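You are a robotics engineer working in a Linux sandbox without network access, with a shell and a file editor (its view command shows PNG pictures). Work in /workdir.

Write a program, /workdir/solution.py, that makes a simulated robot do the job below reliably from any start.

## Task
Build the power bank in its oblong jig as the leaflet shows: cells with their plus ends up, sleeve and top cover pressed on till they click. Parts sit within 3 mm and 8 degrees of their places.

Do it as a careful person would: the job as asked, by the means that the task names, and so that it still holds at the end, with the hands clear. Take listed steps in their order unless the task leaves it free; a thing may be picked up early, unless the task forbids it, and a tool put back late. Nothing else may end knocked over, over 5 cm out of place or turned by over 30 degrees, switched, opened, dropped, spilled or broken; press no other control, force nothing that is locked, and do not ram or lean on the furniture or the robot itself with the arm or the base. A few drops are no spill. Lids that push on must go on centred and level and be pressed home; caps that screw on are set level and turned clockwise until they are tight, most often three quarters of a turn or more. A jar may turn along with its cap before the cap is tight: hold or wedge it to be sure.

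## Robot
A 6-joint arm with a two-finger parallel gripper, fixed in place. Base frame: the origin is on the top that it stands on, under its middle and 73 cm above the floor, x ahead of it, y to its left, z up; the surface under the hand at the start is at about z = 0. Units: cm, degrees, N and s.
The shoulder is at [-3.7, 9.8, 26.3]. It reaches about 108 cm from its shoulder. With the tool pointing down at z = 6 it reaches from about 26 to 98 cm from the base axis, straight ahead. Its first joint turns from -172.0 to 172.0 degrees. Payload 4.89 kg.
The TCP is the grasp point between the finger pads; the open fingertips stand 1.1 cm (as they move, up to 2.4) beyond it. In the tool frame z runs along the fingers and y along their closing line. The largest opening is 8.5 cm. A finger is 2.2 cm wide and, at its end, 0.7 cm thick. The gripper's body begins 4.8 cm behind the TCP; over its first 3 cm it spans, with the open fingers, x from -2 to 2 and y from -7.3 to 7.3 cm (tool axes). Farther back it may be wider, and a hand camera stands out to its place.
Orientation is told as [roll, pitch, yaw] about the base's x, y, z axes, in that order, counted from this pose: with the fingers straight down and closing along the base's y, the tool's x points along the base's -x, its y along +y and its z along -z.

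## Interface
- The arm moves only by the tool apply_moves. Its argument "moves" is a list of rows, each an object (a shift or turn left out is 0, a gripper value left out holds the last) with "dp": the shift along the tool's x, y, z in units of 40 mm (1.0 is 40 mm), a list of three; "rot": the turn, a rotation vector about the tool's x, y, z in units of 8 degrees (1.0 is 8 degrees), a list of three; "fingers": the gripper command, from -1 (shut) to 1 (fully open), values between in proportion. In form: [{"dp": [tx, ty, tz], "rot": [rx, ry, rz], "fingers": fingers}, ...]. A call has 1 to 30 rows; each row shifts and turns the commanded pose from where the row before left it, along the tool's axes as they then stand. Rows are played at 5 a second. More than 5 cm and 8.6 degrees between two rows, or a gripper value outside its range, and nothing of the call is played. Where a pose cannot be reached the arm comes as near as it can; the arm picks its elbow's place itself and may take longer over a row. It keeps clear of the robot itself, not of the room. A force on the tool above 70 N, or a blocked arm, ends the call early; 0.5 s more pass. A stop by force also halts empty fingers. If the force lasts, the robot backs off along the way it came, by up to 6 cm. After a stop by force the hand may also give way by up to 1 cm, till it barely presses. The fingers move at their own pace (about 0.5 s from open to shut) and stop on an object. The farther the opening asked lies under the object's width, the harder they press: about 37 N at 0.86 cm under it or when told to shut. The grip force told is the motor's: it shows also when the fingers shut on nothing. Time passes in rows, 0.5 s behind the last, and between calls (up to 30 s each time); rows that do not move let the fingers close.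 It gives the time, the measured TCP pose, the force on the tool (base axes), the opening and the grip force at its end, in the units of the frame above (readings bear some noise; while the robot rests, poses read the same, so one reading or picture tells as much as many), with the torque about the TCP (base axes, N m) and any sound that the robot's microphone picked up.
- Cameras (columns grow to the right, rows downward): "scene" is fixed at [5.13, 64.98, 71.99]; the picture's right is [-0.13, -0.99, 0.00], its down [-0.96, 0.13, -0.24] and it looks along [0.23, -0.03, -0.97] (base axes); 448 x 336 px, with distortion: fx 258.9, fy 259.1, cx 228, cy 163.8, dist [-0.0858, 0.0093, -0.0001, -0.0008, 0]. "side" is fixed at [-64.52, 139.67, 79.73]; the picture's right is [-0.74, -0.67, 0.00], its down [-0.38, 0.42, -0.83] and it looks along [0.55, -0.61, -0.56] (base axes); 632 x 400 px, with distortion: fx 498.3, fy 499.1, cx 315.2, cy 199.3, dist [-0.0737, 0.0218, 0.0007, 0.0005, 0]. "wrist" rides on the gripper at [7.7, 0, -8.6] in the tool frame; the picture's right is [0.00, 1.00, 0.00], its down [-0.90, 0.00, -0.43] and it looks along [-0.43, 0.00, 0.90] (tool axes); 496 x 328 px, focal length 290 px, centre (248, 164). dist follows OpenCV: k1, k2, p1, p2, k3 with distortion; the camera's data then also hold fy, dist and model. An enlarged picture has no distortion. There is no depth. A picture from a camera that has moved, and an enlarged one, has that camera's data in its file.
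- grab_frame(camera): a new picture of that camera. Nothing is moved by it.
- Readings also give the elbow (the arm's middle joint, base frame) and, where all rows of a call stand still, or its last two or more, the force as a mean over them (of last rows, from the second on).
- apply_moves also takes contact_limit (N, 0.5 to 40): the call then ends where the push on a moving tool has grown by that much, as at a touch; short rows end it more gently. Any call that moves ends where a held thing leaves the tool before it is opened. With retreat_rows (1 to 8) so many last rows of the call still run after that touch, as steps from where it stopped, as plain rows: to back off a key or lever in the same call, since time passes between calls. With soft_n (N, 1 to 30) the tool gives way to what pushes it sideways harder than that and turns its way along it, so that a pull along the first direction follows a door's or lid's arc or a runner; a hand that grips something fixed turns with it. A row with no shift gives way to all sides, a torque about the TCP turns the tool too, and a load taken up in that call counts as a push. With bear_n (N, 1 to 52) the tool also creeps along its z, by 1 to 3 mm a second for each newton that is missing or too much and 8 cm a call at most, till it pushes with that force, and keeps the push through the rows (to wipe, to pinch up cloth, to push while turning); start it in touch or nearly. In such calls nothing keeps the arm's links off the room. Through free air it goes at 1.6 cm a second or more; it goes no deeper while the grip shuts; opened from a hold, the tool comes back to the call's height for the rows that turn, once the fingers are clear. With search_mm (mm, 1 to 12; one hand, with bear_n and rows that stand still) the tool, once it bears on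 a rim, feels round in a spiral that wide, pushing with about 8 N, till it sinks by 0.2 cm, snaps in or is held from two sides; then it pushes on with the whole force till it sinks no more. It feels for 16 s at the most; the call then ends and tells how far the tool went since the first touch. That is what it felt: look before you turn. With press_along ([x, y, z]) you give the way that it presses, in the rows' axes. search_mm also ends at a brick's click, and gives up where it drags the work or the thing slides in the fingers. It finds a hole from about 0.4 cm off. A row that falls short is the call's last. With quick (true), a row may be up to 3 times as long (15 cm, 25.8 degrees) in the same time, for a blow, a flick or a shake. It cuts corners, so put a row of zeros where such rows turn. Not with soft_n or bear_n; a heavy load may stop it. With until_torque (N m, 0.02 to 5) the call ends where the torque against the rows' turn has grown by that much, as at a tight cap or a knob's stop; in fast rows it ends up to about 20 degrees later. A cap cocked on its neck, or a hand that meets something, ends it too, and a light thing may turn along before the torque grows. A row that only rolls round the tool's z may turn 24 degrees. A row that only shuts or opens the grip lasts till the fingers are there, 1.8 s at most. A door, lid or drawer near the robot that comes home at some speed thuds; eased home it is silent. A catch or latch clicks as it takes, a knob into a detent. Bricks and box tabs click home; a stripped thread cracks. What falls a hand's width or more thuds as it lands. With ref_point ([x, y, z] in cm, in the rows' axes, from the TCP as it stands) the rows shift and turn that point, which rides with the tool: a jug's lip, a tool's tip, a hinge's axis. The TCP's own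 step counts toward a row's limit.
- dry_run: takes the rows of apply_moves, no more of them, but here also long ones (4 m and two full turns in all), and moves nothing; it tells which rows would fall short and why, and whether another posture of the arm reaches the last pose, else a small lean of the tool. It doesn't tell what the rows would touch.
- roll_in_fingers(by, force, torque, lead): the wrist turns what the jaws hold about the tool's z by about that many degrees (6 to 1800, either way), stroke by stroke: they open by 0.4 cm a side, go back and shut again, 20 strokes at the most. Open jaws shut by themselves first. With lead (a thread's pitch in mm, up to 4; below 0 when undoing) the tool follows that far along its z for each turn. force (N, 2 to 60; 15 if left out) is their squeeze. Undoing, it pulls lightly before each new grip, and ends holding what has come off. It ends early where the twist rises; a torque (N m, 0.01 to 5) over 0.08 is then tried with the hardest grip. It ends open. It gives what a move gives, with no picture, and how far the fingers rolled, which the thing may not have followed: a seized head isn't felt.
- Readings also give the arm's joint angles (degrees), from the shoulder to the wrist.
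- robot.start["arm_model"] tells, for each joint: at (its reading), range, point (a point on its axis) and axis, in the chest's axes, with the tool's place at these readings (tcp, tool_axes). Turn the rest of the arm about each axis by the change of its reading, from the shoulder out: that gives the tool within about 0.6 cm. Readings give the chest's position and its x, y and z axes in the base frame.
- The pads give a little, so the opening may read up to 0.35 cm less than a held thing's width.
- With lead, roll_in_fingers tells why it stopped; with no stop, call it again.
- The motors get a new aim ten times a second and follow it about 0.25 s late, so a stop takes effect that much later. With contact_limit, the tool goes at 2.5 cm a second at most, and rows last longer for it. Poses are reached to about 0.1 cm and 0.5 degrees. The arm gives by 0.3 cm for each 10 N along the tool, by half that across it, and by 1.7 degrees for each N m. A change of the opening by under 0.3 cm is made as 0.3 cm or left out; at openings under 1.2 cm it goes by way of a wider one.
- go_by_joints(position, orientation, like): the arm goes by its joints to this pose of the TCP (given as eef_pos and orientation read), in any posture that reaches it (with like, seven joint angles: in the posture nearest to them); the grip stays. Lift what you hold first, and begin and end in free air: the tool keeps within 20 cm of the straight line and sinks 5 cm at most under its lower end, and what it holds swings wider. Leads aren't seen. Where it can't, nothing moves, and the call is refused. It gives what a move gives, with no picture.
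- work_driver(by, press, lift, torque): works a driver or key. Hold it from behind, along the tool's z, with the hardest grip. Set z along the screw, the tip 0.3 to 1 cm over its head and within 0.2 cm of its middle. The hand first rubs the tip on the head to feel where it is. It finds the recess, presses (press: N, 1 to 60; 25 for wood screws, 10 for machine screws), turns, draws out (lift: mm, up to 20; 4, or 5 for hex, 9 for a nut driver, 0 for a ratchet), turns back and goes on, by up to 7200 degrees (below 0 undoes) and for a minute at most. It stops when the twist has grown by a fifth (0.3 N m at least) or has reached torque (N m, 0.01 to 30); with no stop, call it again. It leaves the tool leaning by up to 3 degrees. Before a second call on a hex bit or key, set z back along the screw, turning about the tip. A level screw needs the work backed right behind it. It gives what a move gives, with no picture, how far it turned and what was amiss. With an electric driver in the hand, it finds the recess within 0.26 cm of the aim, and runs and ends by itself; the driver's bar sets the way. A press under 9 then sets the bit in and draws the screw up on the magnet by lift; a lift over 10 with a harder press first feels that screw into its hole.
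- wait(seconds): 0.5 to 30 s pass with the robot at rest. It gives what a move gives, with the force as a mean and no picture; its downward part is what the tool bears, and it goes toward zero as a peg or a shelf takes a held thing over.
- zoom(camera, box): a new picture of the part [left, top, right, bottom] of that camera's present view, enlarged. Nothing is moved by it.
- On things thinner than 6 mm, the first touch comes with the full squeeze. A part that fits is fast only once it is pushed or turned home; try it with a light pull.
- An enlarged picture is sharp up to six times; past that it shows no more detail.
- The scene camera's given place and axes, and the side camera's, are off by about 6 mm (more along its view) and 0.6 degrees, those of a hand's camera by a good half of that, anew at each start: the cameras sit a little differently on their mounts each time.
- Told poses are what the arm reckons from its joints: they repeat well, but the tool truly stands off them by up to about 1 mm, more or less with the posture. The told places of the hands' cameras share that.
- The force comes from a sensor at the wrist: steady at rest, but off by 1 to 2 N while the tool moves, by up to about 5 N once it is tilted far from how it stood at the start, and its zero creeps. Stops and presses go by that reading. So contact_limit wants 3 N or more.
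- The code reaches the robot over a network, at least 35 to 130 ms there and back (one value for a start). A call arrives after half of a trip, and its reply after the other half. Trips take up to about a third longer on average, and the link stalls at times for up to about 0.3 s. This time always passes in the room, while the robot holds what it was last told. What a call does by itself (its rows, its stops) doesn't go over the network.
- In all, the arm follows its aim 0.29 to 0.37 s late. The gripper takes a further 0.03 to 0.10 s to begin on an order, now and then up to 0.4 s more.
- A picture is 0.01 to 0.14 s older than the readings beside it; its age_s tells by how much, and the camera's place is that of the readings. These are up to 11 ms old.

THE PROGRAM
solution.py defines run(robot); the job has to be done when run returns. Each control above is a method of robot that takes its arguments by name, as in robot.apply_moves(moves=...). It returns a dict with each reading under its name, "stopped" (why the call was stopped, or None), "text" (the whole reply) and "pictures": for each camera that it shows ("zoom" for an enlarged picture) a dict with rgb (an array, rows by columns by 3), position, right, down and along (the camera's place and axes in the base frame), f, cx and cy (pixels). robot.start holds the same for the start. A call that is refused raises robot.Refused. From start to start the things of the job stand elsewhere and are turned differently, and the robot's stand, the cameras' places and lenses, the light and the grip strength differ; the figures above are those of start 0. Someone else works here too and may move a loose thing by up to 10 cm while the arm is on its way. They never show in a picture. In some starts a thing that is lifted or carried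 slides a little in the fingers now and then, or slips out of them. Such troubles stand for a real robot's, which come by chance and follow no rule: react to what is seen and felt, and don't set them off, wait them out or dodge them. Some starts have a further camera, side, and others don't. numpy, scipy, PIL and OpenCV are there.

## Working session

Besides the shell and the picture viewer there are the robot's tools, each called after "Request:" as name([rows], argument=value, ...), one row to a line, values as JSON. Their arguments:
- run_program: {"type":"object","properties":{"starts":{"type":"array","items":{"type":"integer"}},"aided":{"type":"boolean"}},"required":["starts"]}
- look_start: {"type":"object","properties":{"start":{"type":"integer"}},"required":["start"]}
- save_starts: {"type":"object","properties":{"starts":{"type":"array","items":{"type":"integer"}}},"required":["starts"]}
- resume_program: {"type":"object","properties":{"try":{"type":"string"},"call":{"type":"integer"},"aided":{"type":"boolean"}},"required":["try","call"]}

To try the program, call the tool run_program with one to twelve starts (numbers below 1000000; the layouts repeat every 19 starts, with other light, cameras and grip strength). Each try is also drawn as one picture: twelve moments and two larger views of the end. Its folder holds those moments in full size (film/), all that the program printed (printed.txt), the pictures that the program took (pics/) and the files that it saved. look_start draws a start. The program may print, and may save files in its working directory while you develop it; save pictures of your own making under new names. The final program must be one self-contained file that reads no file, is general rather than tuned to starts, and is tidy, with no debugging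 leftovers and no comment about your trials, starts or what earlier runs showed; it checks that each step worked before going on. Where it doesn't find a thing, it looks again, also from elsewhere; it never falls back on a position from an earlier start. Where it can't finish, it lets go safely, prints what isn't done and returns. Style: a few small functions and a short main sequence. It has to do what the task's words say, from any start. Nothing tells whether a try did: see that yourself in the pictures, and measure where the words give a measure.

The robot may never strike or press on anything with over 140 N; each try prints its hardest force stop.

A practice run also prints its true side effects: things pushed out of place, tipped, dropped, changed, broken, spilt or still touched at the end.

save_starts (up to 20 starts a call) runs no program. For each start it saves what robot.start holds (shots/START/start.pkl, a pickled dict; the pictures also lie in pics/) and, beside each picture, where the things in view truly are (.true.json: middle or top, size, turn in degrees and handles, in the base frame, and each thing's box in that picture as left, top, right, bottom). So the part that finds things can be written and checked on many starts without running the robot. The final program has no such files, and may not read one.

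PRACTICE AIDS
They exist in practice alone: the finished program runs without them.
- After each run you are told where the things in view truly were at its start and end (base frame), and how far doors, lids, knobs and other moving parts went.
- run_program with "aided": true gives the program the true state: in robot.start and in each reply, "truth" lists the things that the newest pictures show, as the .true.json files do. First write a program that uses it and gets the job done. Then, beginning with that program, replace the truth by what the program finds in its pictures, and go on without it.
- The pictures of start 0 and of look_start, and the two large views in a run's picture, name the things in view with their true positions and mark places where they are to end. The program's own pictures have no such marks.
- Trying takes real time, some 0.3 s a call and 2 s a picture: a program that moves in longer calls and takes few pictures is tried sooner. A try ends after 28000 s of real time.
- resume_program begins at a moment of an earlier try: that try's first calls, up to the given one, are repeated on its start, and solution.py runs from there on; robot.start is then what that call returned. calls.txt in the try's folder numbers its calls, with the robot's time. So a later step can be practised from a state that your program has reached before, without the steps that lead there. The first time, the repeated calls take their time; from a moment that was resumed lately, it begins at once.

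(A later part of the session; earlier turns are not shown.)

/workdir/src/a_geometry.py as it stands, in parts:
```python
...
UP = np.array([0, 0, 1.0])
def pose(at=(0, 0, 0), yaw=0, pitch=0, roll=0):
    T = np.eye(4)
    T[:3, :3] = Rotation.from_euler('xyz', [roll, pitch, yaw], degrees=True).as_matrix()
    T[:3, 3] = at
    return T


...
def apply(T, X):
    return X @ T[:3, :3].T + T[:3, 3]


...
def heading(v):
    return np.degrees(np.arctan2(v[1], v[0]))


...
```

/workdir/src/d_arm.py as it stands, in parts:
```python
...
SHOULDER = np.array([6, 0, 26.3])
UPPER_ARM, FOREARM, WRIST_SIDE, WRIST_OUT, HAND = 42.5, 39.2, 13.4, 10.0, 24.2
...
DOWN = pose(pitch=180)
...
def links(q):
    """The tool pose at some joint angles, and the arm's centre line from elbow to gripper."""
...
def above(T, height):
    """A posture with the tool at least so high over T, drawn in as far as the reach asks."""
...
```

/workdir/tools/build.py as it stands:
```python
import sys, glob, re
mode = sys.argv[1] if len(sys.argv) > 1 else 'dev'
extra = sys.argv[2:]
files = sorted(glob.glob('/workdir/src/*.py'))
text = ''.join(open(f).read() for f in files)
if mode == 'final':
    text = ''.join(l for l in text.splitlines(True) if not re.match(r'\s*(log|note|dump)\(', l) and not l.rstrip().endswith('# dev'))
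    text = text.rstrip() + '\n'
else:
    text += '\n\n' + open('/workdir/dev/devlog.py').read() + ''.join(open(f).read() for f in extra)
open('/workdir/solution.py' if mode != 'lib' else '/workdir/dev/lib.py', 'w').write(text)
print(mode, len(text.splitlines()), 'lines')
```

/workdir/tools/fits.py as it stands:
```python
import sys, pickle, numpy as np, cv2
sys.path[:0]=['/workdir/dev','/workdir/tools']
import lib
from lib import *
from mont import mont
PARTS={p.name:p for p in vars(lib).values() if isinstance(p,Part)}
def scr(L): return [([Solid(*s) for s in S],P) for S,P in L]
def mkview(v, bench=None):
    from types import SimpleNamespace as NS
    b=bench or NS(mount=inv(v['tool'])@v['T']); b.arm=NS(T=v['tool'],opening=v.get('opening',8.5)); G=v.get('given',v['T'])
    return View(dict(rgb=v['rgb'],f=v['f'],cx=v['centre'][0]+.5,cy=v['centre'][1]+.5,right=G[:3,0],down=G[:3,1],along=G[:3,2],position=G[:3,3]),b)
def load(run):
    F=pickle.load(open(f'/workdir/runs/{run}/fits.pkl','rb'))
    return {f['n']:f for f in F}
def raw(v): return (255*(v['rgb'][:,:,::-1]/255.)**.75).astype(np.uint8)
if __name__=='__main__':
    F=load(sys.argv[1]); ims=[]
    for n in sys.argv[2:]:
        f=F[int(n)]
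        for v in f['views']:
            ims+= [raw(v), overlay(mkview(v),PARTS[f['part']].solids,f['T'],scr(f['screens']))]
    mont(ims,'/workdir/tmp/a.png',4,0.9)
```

```bash
cd /workdir && cat tools/sv.py; cat tools/tr.py; cat > tmp/t30.py <<'EOF'
import sys; sys.path[:0]=['/workdir/tools']
from sv import *
for c in [(68,14.5),(78,14.5),(14.5,67),(14.5,72),(65.5,-44.8),(58.3,-37.8)]:
  for aside in (0,10,-10):
    centre=np.array([*c,0.]); facing=heading(centre-SHOULDER)
    centre=centre+apply(pose(yaw=facing+90),np.array([aside,0,0]))
    facing=heading(centre-SHOULDER)
    out=[]
    for turn, lean in [(-158, 45), *zip(range(-135, 136, 45), itertools.cycle((9, 35))), (158, 45)]:
        T = pose(centre + 68 * UP, facing + turn, -lean) @ DOWN @ pose(HAND * UP)
        postures = [above(T @ pose((0, y, 0)), 0) for y in (-4, 4)]
        if all(q is not None for q in postures):
            base=norm(links(postures[0])[0][:3,3]-links(postures[1])[0][:3,3])
            out.append((turn,round(base,1),np.round(postures[0]).astype(int).tolist()) if abs(turn)==158 else (turn,round(base,1)))
        else: out.append((turn,None))
    print(c,aside,[(o[0],float(o[1]) if o[1] else None,*o[2:]) for o in out])
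EOF
python3 tmp/t30.py
```

```text
import sys,glob,json
sys.path[:0]=['/workdir/tools']
from fits import *
from types import SimpleNamespace as NS
RUNS={int(f.split('start')[1].split('/')[0])%19:f for f in sorted(glob.glob('/workdir/runs/01[67]_*/survey.pkl'))}
NAMES = {'black bottom cap': CAP, 'yellow cell spacer': LOWER, 'green round cell': CELL, 'orange cell spacer': UPPER, 'blue contact plate': PLATE,
         'green converter board': BOARD, 'red push cap': PUSHER, 'white torch lens': LENS, 'teal case sleeve': SLEEVE, 'black top cover': COVER}
def survey_of(L, calibrated=True):
    d=pickle.load(open(RUNS[L],'rb')); b=NS(mount=d['mount'] if calibrated else CAMERA)
    pairs=[[mkview(v,b) for v in p] for p in d['pairs']]
    vs=[(v,w) for p,q in zip(pairs,d['pairs']) for v,w in zip(p,q)]
    off=np.eye(4); off[:3,:3]=Rotation.from_matrix([v.tool[:3,:3].T@w['tool'][:3,:3] for v,w in vs]).mean().as_matrix(); b.mount=off@b.mount
    T={}
    for s in (L,L+19,L+38):
        for f in glob.glob(f'/workdir/shots/{s}/pics/*.true.json'):
            for t in json.load(open(f))['things']: T[(t['name'],tuple(np.round(t['centre'],0)))]=t
    return pairs,d['jig'],list(T.values())
import sys,re,glob
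for pat in sys.argv[1:]:
  for d in sorted(glob.glob(f'/workdir/runs/{pat}*')):
    L=open(d+'/log.txt').read().splitlines(); print('==',d.split('/')[-1],L[-1][:7])
    for i,l in enumerate(L):
        l=l.replace('np.float64','')
        show='TROUBLE' in l or ('stop:' in l and 'changed by as much' not in l) or ('heard' in l and 'snap' not in l) or re.search(r'\] +(drag|touch|bear|dragged)',l)
        m=re.search(r'PUT (\D+) (\[.*?\])',l)
        if m and eval(m.group(2))[2]>.3: show=True
        m=re.search(r'in hand (\[.*?\])',l)
        if m and (max(map(abs,eval(m.group(1))[:3]))>.25 or max(map(abs,eval(m.group(1))[3:]))>3): show=True
        if show: print(i,re.sub(r'(\.\d\d)\d+',r'\1',l)[:190])
(68, 14.5) 0 [(-158, 8.0, [4, 21, 57, 37, 111, 157]), (-135, 8.0), (-90, 8.0), (-45, 8.0), (0, 8.0), (45, 8.0), (90, 8.0), (135, 8.0), (158, None)]
(68, 14.5) 10 [(-158, 8.0, [13, 22, 55, 36, 111, 157]), (-135, 8.0), (-90, 8.0), (-45, 8.0), (0, 8.0), (45, 8.0), (90, 8.0), (135, 8.0), (158, None)]
(68, 14.5) -10 [(-158, 8.0, [-5, 22, 55, 36, 111, 157]), (-135, 8.0), (-90, 8.0), (-45, 8.0), (0, 8.0), (45, 8.0), (90, 8.0), (135, 8.0), (158, None)]
(78, 14.5) 0 [(-158, 7.4, [4, 40, 26, 25, 111, 158]), (-135, 8.0), (-90, 8.0), (-45, 8.0), (0, 8.0), (45, 8.0), (90, 8.0), (135, 8.0), (158, None)]
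(78, 14.5) 10 [(-158, 7.4, [11, 42, 23, 24, 111, 158]), (-135, 8.0), (-90, 8.0), (-45, 8.0), (0, 8.0), (45, 8.0), (90, 8.0), (135, 8.0), (158, None)]
(78, 14.5) -10 [(-158, 7.4, [-4, 42, 23, 24, 111, 158]), (-135, 8.0), (-90, 8.0), (-45, 8.0), (0, 8.0), (45, 8.0), (90, 8.0), (135, 8.0), (158, None)]
(14.5, 67) 0 [(-158, 8.0, [74, 27, 47, 34, 111, 157]), (-135, 8.0), (-90, 8.0), (-45, 8.0), (0, 8.0), (45, 8.0), (90, 8.0), (135, 8.0), (158, None)]
(14.5, 67) 10 [(-158, 8.0, [83, 29, 45, 33, 111, 157]), (-135, 8.0), (-90, 8.0), (-45, 8.0), (0, 8.0), (45, 8.0), (90, 8.0), (135, 8.0), (158, None)]
(14.5, 67) -10 [(-158, 8.0, [66, 29, 45, 33, 111, 157]), (-135, 8.0), (-90, 8.0), (-45, 8.0), (0, 8.0), (45, 8.0), (90, 8.0), (135, 8.0), (158, None)]
(14.5, 72) 0 [(-158, 8.0, [75, 37, 31, 27, 111, 158]), (-135, 8.0), (-90, 8.0), (-45, 8.0), (0, 8.0), (45, 8.0), (90, 8.0), (135, 8.0), (158, None)]
(14.5, 72) 10 [(-158, 8.0, [83, 39, 28, 26, 111, 158]), (-135, 8.0), (-90, 8.0), (-45, 8.0), (0, 8.0), (45, 8.0), (90, 8.0), (135, 8.0), (158, None)]
(14.5, 72) -10 [(-158, 8.0, [68, 39, 28, 26, 111, 158]), (-135, 8.0), (-90, 8.0), (-45, 8.0), (0, 8.0), (45, 8.0), (90, 8.0), (135, 8.0), (158, None)]
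(65.5, -44.8) 0 [(-158, 7.0, [-45, 43, 21, 23, 110, 158]), (-135, 8.0), (-90, 8.0), (-45, 8.0), (0, 8.0), (45, 8.0), (90, 8.0), (135, 8.0), (158, None)]
(65.5, -44.8) 10 [(-158, 7.0, [-37, 46, 16, 21, 110, 158]), (-135, 8.0), (-90, 8.0), (-45, 8.0), (0, 8.0), (45, 8.0), (90, 8.0), (135, 8.0), (158, None)]
(65.5, -44.8) -10 [(-158, 7.0, [-52, 46, 16, 21, 110, 158]), (-135, 8.0), (-90, 8.0), (-45, 8.0), (0, 8.0), (45, 8.0), (90, 8.0), (135, 8.0), (158, None)]
(58.3, -37.8) 0 [(-158, 8.0, [-45, 22, 55, 36, 111, 157]), (-135, 8.0), (-90, 8.0), (-45, 8.0), (0, 8.0), (45, 8.0), (90, 8.0), (135, 8.0), (158, None)]
(58.3, -37.8) 10 [(-158, 8.0, [-36, 23, 53, 36, 111, 157]), (-135, 8.0), (-90, 8.0), (-45, 8.0), (0, 8.0), (45, 8.0), (90, 8.0), (135, 8.0), (158, None)]
(58.3, -37.8) -10 [(-158, 8.0, [-53, 23, 53, 36, 111, 157]), (-135, 8.0), (-90, 8.0), (-45, 8.0), (0, 8.0), (45, 8.0), (90, 8.0), (135, 8.0), (158, None)]
```

```bash
cd /workdir && sed -i 's/(158, 45)\]:/(150, 45)]:/; s/abs(turn)==158/abs(turn)>140/' tmp/t30.py && python3 tmp/t30.py | cut -c1-220 | grep ' 0 '; (timeout 550 python3 tmp/mock.py 0 1 6 7 9 > tmp/m1.txt 2>&1 &  timeout 550 python3 tmp/mock.py 13 14 16 18 5 > tmp/m2.txt 2>&1; wait; cat tmp/m1.txt tmp/m2.txt | sed 's/np.float64//g')
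```

```text
(68, 14.5) 0 [(-158, 8.0, [4, 21, 57, 37, 111, 157]), (-135, 8.0), (-90, 8.0), (-45, 8.0), (0, 8.0), (45, 8.0), (90, 8.0), (135, 8.0), (150, 8.0, [4, 27, 47, 31, 75, -165])]
(78, 14.5) 0 [(-158, 7.4, [4, 40, 26, 25, 111, 158]), (-135, 8.0), (-90, 8.0), (-45, 8.0), (0, 8.0), (45, 8.0), (90, 8.0), (135, 8.0), (150, 6.6, [3, 45, 18, 19, 75, -164])]
(14.5, 67) 0 [(-158, 8.0, [74, 27, 47, 34, 111, 157]), (-135, 8.0), (-90, 8.0), (-45, 8.0), (0, 8.0), (45, 8.0), (90, 8.0), (135, 8.0), (150, 8.0, [75, 35, 35, 27, 75, -164])]
(14.5, 72) 0 [(-158, 8.0, [75, 37, 31, 27, 111, 158]), (-135, 8.0), (-90, 8.0), (-45, 8.0), (0, 8.0), (45, 8.0), (90, 8.0), (135, 8.0), (150, 7.3, [75, 46, 16, 18, 75, -164])]
(65.5, -44.8) 0 [(-158, 7.0, [-45, 43, 21, 23, 110, 158]), (-135, 8.0), (-90, 8.0), (-45, 8.0), (0, 8.0), (45, 8.0), (90, 8.0), (135, 8.0), (150, 6.6, [-45, 50, 8, 15, 75, -164])]
(58.3, -37.8) 0 [(-158, 8.0, [-45, 22, 55, 36, 111, 157]), (-135, 8.0), (-90, 8.0), (-45, 8.0), (0, 8.0), (45, 8.0), (90, 8.0), (135, 8.0), (150, 8.0, [-44, 29, 45, 30, 75, -165])]
0 18 [('sleeve', 40, (1.87), 'moved')]  
1 32 [('cell', 0, (2.74), 'moved'), ('yellow spacer', 35, (2.72), 'moved'), ('sleeve', 25, (0.1), 'moved')]  
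6 37 [('yellow spacer', 20, (2.05), 'moved'), ('sleeve', 30, (0.65), 'moved')]  
7 25 [('sleeve', 25, (0.35), 'moved')]  
9 24 [('sleeve', 25, (3.86), 'moved')]  
13 24 [('sleeve', 25, (4.65), 'moved')]  
14 23 [('sleeve', 0, (6.76), 'moved'), ('sleeve', 25, (4.65), 'moved')]  
16 22 [('sleeve', 25, (1.39), 'moved'), ('sleeve', 25, (4.65), 'moved')]  
18 33 [('lens', 20, (1.41), 'moved'), ('sleeve', 25, (3.0), 'moved'), ('sleeve', 25, (4.65), 'moved'), ('top cover', 20, (3.84), 'moved')]  
5 28 [('sleeve', 25, (2.3), 'moved')]  
```

```bash
cd /workdir && sed -i 's/\[(-158, 45), \*zip/[(-150, 45), *zip/; s/(158, 45)\]:/(150, 45)]:/' src/f_finding.py && grep -n "150, 45" src/f_finding.py && python3 tools/build.py lib && python3 tools/build.py dev && rm -rf tmp/src_v3 && cp -r src tmp/src_v3
```

```text
80:    for turn, lean in [(-150, 45), *zip(range(-135, 136, 45), itertools.cycle((9, 35))), (150, 45)]:
lib 1314 lines
dev 1314 lines
```

Request:
run_program(starts=[5,6,7,9,13,14,16,18])

```text
start 5: the program ran to its end; ended at 1540 s after 955 calls; force stops 0; side effects: none; picture: runs/021_start5/film.png
truly, at the start (base frame, cm): black bottom cap middle [78.3, -2.8, 0.9], turned -167.0 degrees; yellow cell spacer middle [35.0, 9.1, 1.1], turned 156.0 degrees; green round cell middle [60.4, 22.3, 3.3], turned -161.0 degrees; green round cell middle [60.2, 1.0, 3.3], turned -113.0 degrees; green round cell middle [48.1, 7.5, 3.3], turned -108.0 degrees; green round cell middle [49.0, 29.4, 3.3], turned 92.0 degrees; green round cell middle [41.1, -4.2, 3.3], turned 47.0 degrees; green round cell middle [52.7, -4.6, 3.3], turned 18.0 degrees; orange cell spacer middle [81.6, 5.2, 1.4], turned -12.0 degrees; blue contact plate middle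 [91.3, -5.5, 1.2], turned 14.0 degrees; green converter board middle [63.3, 7.2, 1.6], turned 157.0 degrees; red push cap middle [99.3, 20.2, 1.0], turned -44.0 degrees; white torch lens middle [98.9, 9.0, 0.9], turned 53.0 degrees; teal case sleeve middle [83.3, 23.6, 2.7], turned -24.0 degrees; black top cover middle [67.9, -2.6, 0.6], turned -61.0 degrees
truly, at the end (base frame, cm): black bottom cap middle [68.0, 14.5, 1.9], turned -180.0 degrees; yellow cell spacer middle [68.0, 14.5, 2.5], turned 180.0 degrees; green round cell middle [68.0, 13.5, 4.8], turned 155.0 degrees; green round cell middle [68.0, 15.6, 4.8], turned -23.0 degrees; green round cell middle [65.9, 13.5, 4.8], turned -80.0 degrees; green round cell middle [65.9, 15.6, 4.8], turned 68.0 degrees; green round cell middle [70.2, 15.6, 4.8], turned 67.0 degrees; green round cell middle [70.1, 13.5, 4.8], turned 19.0 degrees; orange cell spacer middle [68.0, 14.5, 8.3], turned -1.0 degrees; blue contact plate middle [68.0, 14.5, 8.5], turned 0.0 degrees; green converter board middle [68.0, 14.5, 9.8], turned 0.0 degrees; red push cap middle [70.1, 14.5, 10.2], turned -70.0 degrees; white torch lens middle [65.9, 14.5, 10.1], turned 48.0 degrees; teal case sleeve middle [68.0, 14.5, 6.3], turned -180.0 degrees; black top cover middle [68.0, 14.5, 10.5], turned 0.0 degrees; leaflet middle [74.4, 43.2, 13.3], turned -6.0 degrees
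solution.py:639: UserWarning: Gimbal lock detected. Setting third angle to zero since it is not possible to uniquely determine all angles.
  note('refine', thing.part, views, thing.T, T, support, screens)
solution.py:1018: UserWarning: Gimbal lock detected. Setting third angle to zero since it is not possible to uniquely determine all angles.
  note('pre', thing.part, [view], thing.T, T, support, bench.screens(thing))
The power bank is built.

start 6: the program ran to its end; ended at 1182 s after 657 calls; force stops 0; side effects: none; picture: runs/021_start6/film.png
truly, at the start (base frame, cm): black bottom cap middle [5.8, 79.4, 0.9], turned 176.0 degrees; yellow cell spacer middle [13.9, 98.7, 1.1], turned 141.0 degrees; green round cell middle [-3.8, 84.9, 3.3], turned 144.0 degrees; green round cell middle [27.7, 72.1, 3.3], turned -54.0 degrees; green round cell middle [30.2, 87.3, 3.3], turned 120.0 degrees; green round cell middle [-5.3, 92.3, 3.3], turned 167.0 degrees; green round cell middle [25.8, 93.9, 3.3], turned 136.0 degrees; green round cell middle [26.8, 55.1, 3.3], turned 64.0 degrees; orange cell spacer middle [-6.9, 66.3, 1.4], turned -87.0 degrees; blue contact plate middle [13.8, 55.1, 1.2], turned -90.0 degrees; green converter board middle [14.9, 45.6, 1.1], turned 111.0 degrees; red push cap middle [1.3, 68.7, 1.0], turned 160.0 degrees; white torch lens middle [22.1, 73.0, 0.9], turned -82.0 degrees; teal case sleeve middle [27.2, 47.9, 2.7], turned -79.0 degrees; black top cover middle [2.3, 62.6, 0.6], turned 169.0 degrees; leaflet middle [45.9, 66.1, 13.3], turned -88.0 degrees
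truly, at the end (base frame, cm): black bottom cap middle [14.6, 67.0, 1.9], turned -90.0 degrees; yellow cell spacer middle [14.6, 66.9, 2.5], turned -90.0 degrees; green round cell middle [13.5, 69.0, 4.8], turned 162.0 degrees; green round cell middle [13.5, 66.9, 4.8], turned -120.0 degrees; green round cell middle [15.6, 69.1, 4.8], turned 131.0 degrees; green round cell middle [15.7, 64.8, 4.8], turned -158.0 degrees; green round cell middle [13.5, 64.8, 4.8], turned 144.0 degrees; green round cell middle [15.6, 67.0, 4.8], turned 1.0 degrees; orange cell spacer middle [14.6, 67.0, 8.3], turned -90.0 degrees; blue contact plate middle [14.6, 66.9, 8.5], turned -90.0 degrees; green converter board middle [14.6, 67.0, 9.8], turned -90.0 degrees; red push cap middle [14.6, 64.9, 10.2], turned 152.0 degrees; white torch lens middle [14.6, 69.1, 10.1], turned 173.0 degrees; teal case sleeve middle [14.6, 67.0, 6.3], turned 90.0 degrees; black top cover middle [14.6, 67.0, 10.5], turned -90.0 degrees; white spacer block middle [13.8, 55.1, 0.5], turned -90.0 degrees
The power bank is built.

start 7: the program ran to its end; ended at 2461 s after 1781 calls; force stops 0; side effects: none; picture: runs/021_start7/film.png
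truly, at the start (base frame, cm): black bottom cap middle [5.5, 86.2, 0.9], turned 167.0 degrees; yellow cell spacer middle [-5.3, 92.6, 1.1], turned 4.0 degrees; green round cell middle [25.2, 76.3, 3.3], turned 67.0 degrees; green round cell middle [28.3, 95.1, 3.3], turned 42.0 degrees; green round cell middle [21.5, 61.7, 3.3], turned -33.0 degrees; green round cell middle [9.4, 92.8, 3.3], turned -64.0 degrees; green round cell middle [28.6, 80.7, 3.3], turned -108.0 degrees; green round cell middle [4.7, 78.4, 3.3], turned 24.0 degrees; orange cell spacer middle [-3.6, 63.8, 1.4], turned 12.0 degrees; blue contact plate middle [2.5, 41.3, 1.2], turned -105.0 degrees; green converter board middle [-0.9, 50.6, 1.1], turned -95.0 degrees; red push cap middle [-4.4, 71.1, 1.0], turned 46.0 degrees; white torch lens middle [26.0, 53.2, 0.9], turned 81.0 degrees; teal case sleeve middle [25.2, 38.6, 2.7], turned 86.0 degrees; black top cover middle [18.3, 53.4, 0.6], turned 6.0 degrees; yellow current meter middle [28.0, 24.7, 5.6], turned -90.0 degrees
truly, at the end (base frame, cm): black bottom cap middle [14.6, 72.0, 1.9], turned 90.0 degrees; yellow cell spacer middle [14.5, 72.0, 2.5], turned -90.0 degrees; green round cell middle [13.4, 72.0, 4.8], turned 0.0 degrees; green round cell middle [15.6, 69.9, 4.8], turned 113.0 degrees; green round cell middle [13.5, 74.1, 4.8], turned -1.0 degrees; green round cell middle [13.5, 69.9, 4.8], turned -68.0 degrees; green round cell middle [15.6, 74.1, 4.8], turned -103.0 degrees; green round cell middle [15.6, 72.0, 4.8], turned -48.0 degrees; orange cell spacer middle [14.5, 72.0, 8.3], turned 89.0 degrees; blue contact plate middle [14.5, 72.0, 8.5], turned -91.0 degrees; green converter board middle [14.6, 72.0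, 9.8], turned -91.0 degrees; red push cap middle [-3.2, 57.6, 0.7], turned -172.0 degrees; white torch lens middle [14.6, 74.1, 10.1], turned 82.0 degrees; teal case sleeve middle [14.6, 72.0, 6.3], turned 90.0 degrees; black top cover middle [14.6, 72.0, 10.5], turned 90.0 degrees; leaflet middle [42.6, 80.9, 13.3], turned -92.0 degrees
The power bank is built.

start 9: the simulator could not run this start; take another

start 13: the program ran to its end; ended at 1460 s after 935 calls; force stops 0; side effects: none; picture: runs/021_start13/film.png
truly, at the start (base frame, cm): black bottom cap middle [50.9, -3.0, 0.9], turned 67.0 degrees; yellow cell spacer middle [41.1, -1.7, 1.1], turned -170.0 degrees; green round cell middle [64.8, 4.7, 3.3], turned -168.0 degrees; green round cell middle [56.8, 6.4, 3.3], turned 111.0 degrees; green round cell middle [59.2, 16.5, 3.3], turned -23.0 degrees; green round cell middle [64.4, -6.7, 3.3], turned -68.0 degrees; green round cell middle [39.3, 7.7, 3.3], turned 81.0 degrees; green round cell middle [64.3, 0.9, 3.3], turned -67.0 degrees; orange cell spacer middle [92.6, 0.8, 1.4], turned -86.0 degrees; blue contact plate middle [84.3, 11.6, 1.2], turned -19.0 degrees; green converter board middle [85.9, 2.5, 1.1], turned -95.0 degrees; red push cap middle [93.7, 23.6, 1.0], turned 51.0 degrees; white torch lens middle [103.6, 14.3, 0.9], turned 15.0 degrees; teal case sleeve middle [71.6, -0.6, 2.7], turned 89.0 degrees; black top cover middle [76.9, 26.0, 0.6], turned 171.0 degrees
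truly, at the end (base frame, cm): black bottom cap middle [68.0, 14.5, 1.9], turned 0.0 degrees; yellow cell spacer middle [68.0, 14.6, 2.5], turned 180.0 degrees; green round cell middle [68.0, 15.6, 4.8], turned -2.0 degrees; green round cell middle [65.8, 13.5, 4.8], turned 141.0 degrees; green round cell middle [67.9, 13.5, 4.8], turned -104.0 degrees; green round cell middle [70.1, 13.5, 4.8], turned -62.0 degrees; green round cell middle [70.1, 15.6, 4.8], turned 89.0 degrees; green round cell middle [65.8, 15.6, 4.8], turned -44.0 degrees; orange cell spacer middle [68.0, 14.6, 8.3], turned 0.0 degrees; blue contact plate middle [68.0, 14.5, 8.5], turned 0.0 degrees; green converter board middle [68.0, 14.5, 9.8], turned 0.0 degrees; red push cap middle [70.1, 14.5, 10.2], turned 53.0 degrees; white torch lens middle [65.9, 14.5, 10.1], turned -8.0 degrees; teal case sleeve middle [68.0, 14.5, 6.3], turned -180.0 degrees; black top cover middle [68.0, 14.5, 10.5], turned -180.0 degrees; leaflet middle [67.1, 43.8, 13.3], turned -1.0 degrees
The power bank is built.

start 14: the program ran to its end; ended at 1173 s after 811 calls; force stops 0; side effects: none; picture: runs/021_start14/film.png
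truly, at the start (base frame, cm): black bottom cap middle [34.4, -36.7, 0.9], turned 133.0 degrees; yellow cell spacer middle [23.6, -25.9, 1.1], turned -8.0 degrees; green round cell middle [59.7, -27.8, 3.3], turned 125.0 degrees; green round cell middle [48.8, -8.8, 3.3], turned 73.0 degrees; green round cell middle [38.3, -30.5, 3.3], turned 146.0 degrees; green round cell middle [33.7, -24.6, 3.3], turned -19.0 degrees; green round cell middle [67.2, -47.5, 3.3], turned -52.0 degrees; green round cell middle [65.4, -30.1, 3.3], turned 164.0 degrees; orange cell spacer middle [54.3, -56.3, 1.4], turned -64.0 degrees; blue contact plate middle [63.8, -68.9, 1.2], turned -20.0 degrees; green converter board middle [43.6, -48.9, 1.1], turned -141.0 degrees; red push cap middle [48.5, -35.2, 1.0], turned 56.0 degrees; white torch lens middle [74.3, -69.7, 0.9], turned -111.0 degrees; teal case sleeve middle [82.0, -48.1, 2.7], turned 20.0 degrees; black top cover middle [72.9, -40.5, 0.6], turned 11.0 degrees; wooden cell block middle [46.7, -22.6, 0.8], turned -45.0 degrees
truly, at the end (base frame, cm): black bottom cap middle [58.3, -37.8, 1.9], turned 135.0 degrees; yellow cell spacer middle [58.3, -37.8, 2.5], turned 135.0 degrees; green round cell middle [57.5, -38.5, 4.8], turned 45.0 degrees; green round cell middle [59.0, -40.0, 4.8], turned 44.0 degrees; green round cell middle [34.3, -36.4, 3.3], turned -67.0 degrees; green round cell middle [57.6, -35.5, 4.8], turned 0.0 degrees; green round cell middle [56.0, -37.0, 4.8], turned -33.0 degrees; green round cell middle [59.1, -37.0, 4.8], turned 67.0 degrees; orange cell spacer middle [54.3, -56.3, 1.4], turned -64.0 degrees; blue contact plate middle [63.8, -68.9, 1.2], turned -20.0 degrees; green converter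 board middle [43.6, -48.9, 1.1], turned -141.0 degrees; red push cap middle [48.5, -35.2, 1.0], turned 56.0 degrees; white torch lens middle [74.3, -69.7, 0.9], turned -111.0 degrees; teal case sleeve middle [82.0, -48.1, 2.7], turned 20.0 degrees; black top cover middle [72.9, -40.5, 0.6], turned 11.0 degrees; wooden cell block middle [46.7, -22.6, 0.8], turned -45.0 degrees
solution.py:639: UserWarning: Gimbal lock detected. Setting third angle to zero since it is not possible to uniquely determine all angles.
  note('refine', thing.part, views, thing.T, T, support, screens)
solution.py:1018: UserWarning: Gimbal lock detected. Setting third angle to zero since it is not possible to uniquely determine all angles.
  note('pre', thing.part, [view], thing.T, T, support, bench.screens(thing))
solution.py:1189: UserWarning: Gimbal lock detected. Setting third angle to zero since it is not possible to uniquely determine all angles.
  if not (rearrange(bench, thing) or make_way(bench, thing) or drag(bench, thing)):
Stopped because the arm was stopped on its way. Not built in: cell, orange spacer, contact plate, board, lens, push cap, sleeve, top cover.

start 16: the simulator could not run this start; take another

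start 18: the simulator could not run this start; take another
```

```bash
cd /workdir; ls -d runs/021*; du -sh runs; df -h . | tail -1; free -m; python3 tools/tr.py 021_start7 021_start14
```

```text
runs/021_start13
runs/021_start14
runs/021_start16
runs/021_start18
runs/021_start5
runs/021_start6
runs/021_start7
runs/021_start9
7.0G	runs
/dev/vda        252G  8.6G   73G  11% /
               total        used        free      shared  buff/cache   available
Mem:            3984         384        2991          13         852        3600
Swap:              0           0           0
== 021_start7 [ 2880]
191 [ 1379]   in hand [-0.1, -0.03, 2.0, 0.06, -5.1, 0.02] 0.83 7.52
201 [ 1398]   in hand [0.21, 0.01, 1.21, -0.33, 20.24, 0.17] 0.83 7.52
203 [ 1401]   PUT sleeve [0.04, -0.01, 0.57, 0.06, -0.06, -0.15] [-0.7, 1.2, 4.1] False
205 [ 1407] TROUBLE the sleeve is no longer where it was
221 [ 1520]   in hand [-0.02, 0.02, 2.22, 0.04, -0.05, -0.05] 0.9 5.4
244 [ 1565] TROUBLE a part has slipped out of the fingers
258 [ 1787] TROUBLE the top cover is no longer where it was
267 [ 1976] TROUBLE the top cover cannot be gripped
272 [ 2081] TROUBLE the top cover cannot be gripped
277 [ 2179] TROUBLE the top cover cannot be gripped
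282 [ 2263] TROUBLE the top cover is no longer where it was
298 [ 2557] TROUBLE the top cover cannot be seen from close by
== 021_start14 [ 1535]
104 [ 1094] TROUBLE a part has slipped out of the fingers
151 [ 1310]    stop: True [] [30.79, -31.27, 10.28, -121.1, 42.2, 42.9] 1.79
152 [ 1310] TROUBLE the arm was stopped on its way
187 [ 1472]   in hand [-0.05, 0.03, 0.3, 0.01, 0.33, -0.06] 0.95 1.79
200 [ 1493]    stop: True [] [29.45, -36.43, 7.5, 180.0, 63.3, -0.1] 2.7
201 [ 1493]    stop: True [] [29.46, -36.43, 7.5, -179.9, 63.2, -0.1] 2.7
202 [ 1494]    stop: True [] [29.46, -36.43, 7.5, 180.0, 63.2, -0.1] 2.7
203 [ 1498]    stop: True [] [29.41, -36.47, 7.95, -179.9, 63.2, -0.1] 2.7
204 [ 1498] TROUBLE the arm was stopped on its way
205 [ 1499]    stop: True [] [29.42, -36.47, 7.95, -179.3, 62.8, 0.6] 3.61
206 [ 1500]    stop: True [] [29.42, -36.47, 7.95, -179.3, 62.8, 0.6] 3.61
207 [ 1500]    stop: True [] [29.42, -36.47, 7.95, -179.3, 62.8, 0.6] 3.61
208 [ 1501]    stop: True [] [29.42, -36.47, 7.95, -179.3, 62.8, 0.6] 0.0
209 [ 1501] TROUBLE the arm was stopped on its way
210 [ 1503]    stop: True [] [29.42, -36.47, 7.95, -179.3, 62.8, 0.6] 0.99
211 [ 1503]    stop: True [] [29.42, -36.47, 7.95, -179.3, 62.8, 0.6] 0.99
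212 [ 1503]    stop: True [] [29.42, -36.47, 7.95, -179.3, 62.8, 0.6] 0.99
213 [ 1504]    stop: True [] [29.42, -36.47, 7.95, -179.3, 62.8, 0.6] 0.0
214 [ 1504] TROUBLE the arm was stopped on its way
215 [ 1506]    stop: True [] [29.42, -36.47, 7.95, -179.3, 62.8, 0.6] 0.99
216 [ 1506]    stop: True [] [29.42, -36.47, 7.95, -179.3, 62.8, 0.6] 0.99
217 [ 1506]    stop: True [] [29.42, -36.47, 7.95, -179.3, 62.8, 0.6] 0.99
218 [ 1507]    stop: True [] [29.42, -36.47, 7.95, -179.3, 62.8, 0.6] 0.0
219 [ 1507] TROUBLE the arm was stopped on its way
220 [ 1509]    stop: True [] [29.42, -36.47, 7.94, -179.3, 62.8, 0.6] 0.99
221 [ 1509]    stop: True [] [29.42, -36.47, 7.95, -179.3, 62.8, 0.6] 0.99
222 [ 1509]    stop: True [] [29.42, -36.47, 7.95, -179.3, 62.8, 0.6] 0.99
223 [ 1511]    stop: True [] [29.42, -36.47, 7.95, -179.3, 62.8, 0.6] 0.0
224 [ 1511] TROUBLE the arm was stopped on its way
225 [ 1512]    stop: True [] [29.42, -36.47, 7.95, -179.3, 62.8, 0.6] 0.99
226 [ 1512]    stop: True [] [29.42, -36.47, 7.95, -179.3, 62.8, 0.6] 0.99
227 [ 1513]    stop: True [] [29.42, -36.47, 7.95, -179.3, 62.8, 0.6] 0.99
228 [ 1514]    stop: True [] [29.42, -36.47, 7.94, -179.3, 62.8, 0.6] 0.0
229 [ 1514] TROUBLE the arm was stopped on its way
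230 [ 1515]    stop: True [] [29.42, -36.47, 7.95, -179.3, 62.8, 0.6] 0.99
231 [ 1516]    stop: True [] [29.42, -36.47, 7.95, -179.3, 62.8, 0.6] 0.99
232 [ 1516]    stop: True [] [29.42, -36.47, 7.95, -179.3, 62.8, 0.6] 0.99
233 [ 1517]    stop: True [] [29.42, -36.47, 7.94, -179.3, 62.8, 0.6] 0.0
234 [ 1517] TROUBLE the arm was stopped on its way
235 [ 1518]    stop: True [] [29.42, -36.47, 7.94, -179.3, 62.8, 0.6] 0.99
236 [ 1519]    stop: True [] [29.42, -36.47, 7.94, -179.3, 62.8, 0.6] 0.99
237 [ 1519]    stop: True [] [29.42, -36.47, 7.94, -179.3, 62.8, 0.6] 0.99
238 [ 1520]    stop: True [] [29.42, -36.47, 7.94, -179.3, 62.8, 0.6] 0.0
239 [ 1520] TROUBLE the arm was stopped on its way
240 [ 1522]    stop: True [] [29.42, -36.47, 7.94, -179.3, 62.8, 0.6] 0.99
241 [ 1522]    stop: True [] [29.42, -36.47, 7.94, -179.3, 62.8, 0.6] 0.99
242 [ 1522]    stop: True [] [29.42, -36.47, 7.94, -179.3, 62.8, 0.6] 0.99
243 [ 1523]    stop: True [] [29.42, -36.47, 7.94, -179.3, 62.8, 0.6] 0.0
244 [ 1523] TROUBLE the arm was stopped on its way
245 [ 1525]    stop: True [] [29.42, -36.47, 7.94, -179.3, 62.8, 0.6] 0.99
246 [ 1525]    stop: True [] [29.42, -36.47, 7.94, -179.3, 62.8, 0.6] 0.99
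247 [ 1525]    stop: True [] [29.42, -36.47, 7.94, -179.3, 62.8, 0.6] 0.99
248 [ 1527]    stop: True [] [29.42, -36.47, 7.94, -179.3, 62.8, 0.6] 0.0
249 [ 1527] TROUBLE the arm was stopped on its way
250 [ 1528]    stop: True [] [29.42, -36.47, 7.94, -179.3, 62.8, 0.6] 0.99
251 [ 1528]    stop: True [] [29.42, -36.47, 7.94, -179.3, 62.8, 0.6] 0.99
252 [ 1529]    stop: True [] [29.42, -36.47, 7.94, -179.3, 62.8, 0.6] 0.99
253 [ 1530]    stop: True [] [29.42, -36.47, 7.94, -179.3, 62.8, 0.6] 0.0
254 [ 1530] TROUBLE the arm was stopped on its way
255 [ 1531]    stop: True [] [29.42, -36.47, 7.94, -179.3, 62.8, 0.6] 0.99
256 [ 1531]    stop: True [] [29.42, -36.47, 7.94, -179.3, 62.8, 0.6] 0.99
257 [ 1532]    stop: True [] [29.42, -36.47, 7.94, -179.3, 62.8, 0.6] 0.99
258 [ 1533]    stop: True [] [29.42, -36.47, 7.94, -179.3, 62.8, 0.6] 0.0
259 [ 1533] TROUBLE the arm was stopped on its way
260 [ 1534]    stop: True [] [29.42, -36.47, 7.94, -179.3, 62.8, 0.6] 0.99
261 [ 1534]    stop: True [] [29.42, -36.47, 7.94, -179.3, 62.8, 0.6] 0.99
262 [ 1535]    stop: True [] [29.42, -36.47, 7.94, -179.3, 62.8, 0.6] 0.99
```

```bash
cd /workdir && for s in 9 16 18; do echo == $s; ls runs/021_start$s | head -8; tail -3 runs/021_start$s/log.txt | cut -c1-200; tail -2 runs/021_start$s/calls.txt | cut -c1-200; done; dmesg 2>/dev/null | tail -5; du -sh runs/021_start7 runs/021_start7/*.pkl runs/021_start7/pics
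```

```text
== 9
fit001_jig_jig.jpg
fit002_calib_jig.jpg
fit003_calib_jig.jpg
fit004_calib_jig.jpg
fit005_calib_jig.jpg
fit006_calib_jig.jpg
fit007_calib_jig.jpg
fit008_calib_jig.jpg
[  100] fit007 calib jig [15.16, 71.94, 0.45, -90.19, 0.32, 0.09] sup 0.89 d [-0.34, 0.11, 0.1, 0.09, 0.32, -0.06]
[  102] fit008 calib jig [14.84, 72.72, 0.4, -90.16, 0.17, -0.15] sup 0.92 d [-1.13, -0.22, 0.05, -0.15, 0.17, -0.02]
[  102] calib [0.32, 0.35, 0.59, 0.08, 0.16, -0.11, -0.48, -0.49, -0.35, 0.14] [14.56, 72.07, 0.0, -90.0, 0.0, 0.0] rms mm 0.12 7
== 16
fit001_jig_jig.jpg
fit002_calib_jig.jpg
fit003_calib_jig.jpg
fit004_calib_jig.jpg
fit005_calib_jig.jpg
fit006_calib_jig.jpg
fit007_calib_jig.jpg
fit008_calib_jig.jpg
[   94] fit008 calib jig [67.75, 14.39, -0.25, 0.37, 0.32, 0.04] sup 0.88 d [-0.12, -0.55, -0.19, 0.04, 0.32, 0.15]
[   96] fit009 calib jig [67.95, 14.31, -0.32, 0.22, 0.17, -0.11] sup 0.84 d [0.08, -0.63, -0.26, -0.11, 0.17, 0.01]
[   97] calib [0.01, 0.28, -0.17, 0.06, -0.43, 0.02, 0.12, -0.39, 0.05, -0.18] [67.99, 14.55, -0.01, 0.03, -0.0, 0.0] rms mm 0.07 8
== 18
fit001_jig_jig.jpg
fit002_calib_jig.jpg
fit003_calib_jig.jpg
fit004_calib_jig.jpg
fit005_calib_jig.jpg
fit006_calib_jig.jpg
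fit007_calib_jig.jpg
fit008_calib_jig.jpg
[  877] fit022 refine lens [105.41, 10.38, 0.03, -4.39, 0.0, 0.0] sup 0.86 d [0.06, 0.03, 0.03, 0.0, 0.0, -4.39]
[  884] fit023 refine orange spacer [75.86, 0.35, -0.0, 96.23, -0.0, -0.0] sup 0.97 d [0.01, 0.1, -0.0, -0.0, -0.0, 1.23]
[  890] fit024 refine contact plate [82.91, 9.28, 1.04, 148.63, -0.0, -0.0] sup 0.94 d [0.01, 0.08, 0.04, -0.0, -0.0, -1.37]
592M	runs/021_start7tail: cannot open 'runs/021_start9/calls.txt' for reading: No such file or directory
tail: cannot open 'runs/021_start16/calls.txt' for reading: No such file or directory
tail: cannot open 'runs/021_start18/calls.txt' for reading: No such file or directory
```

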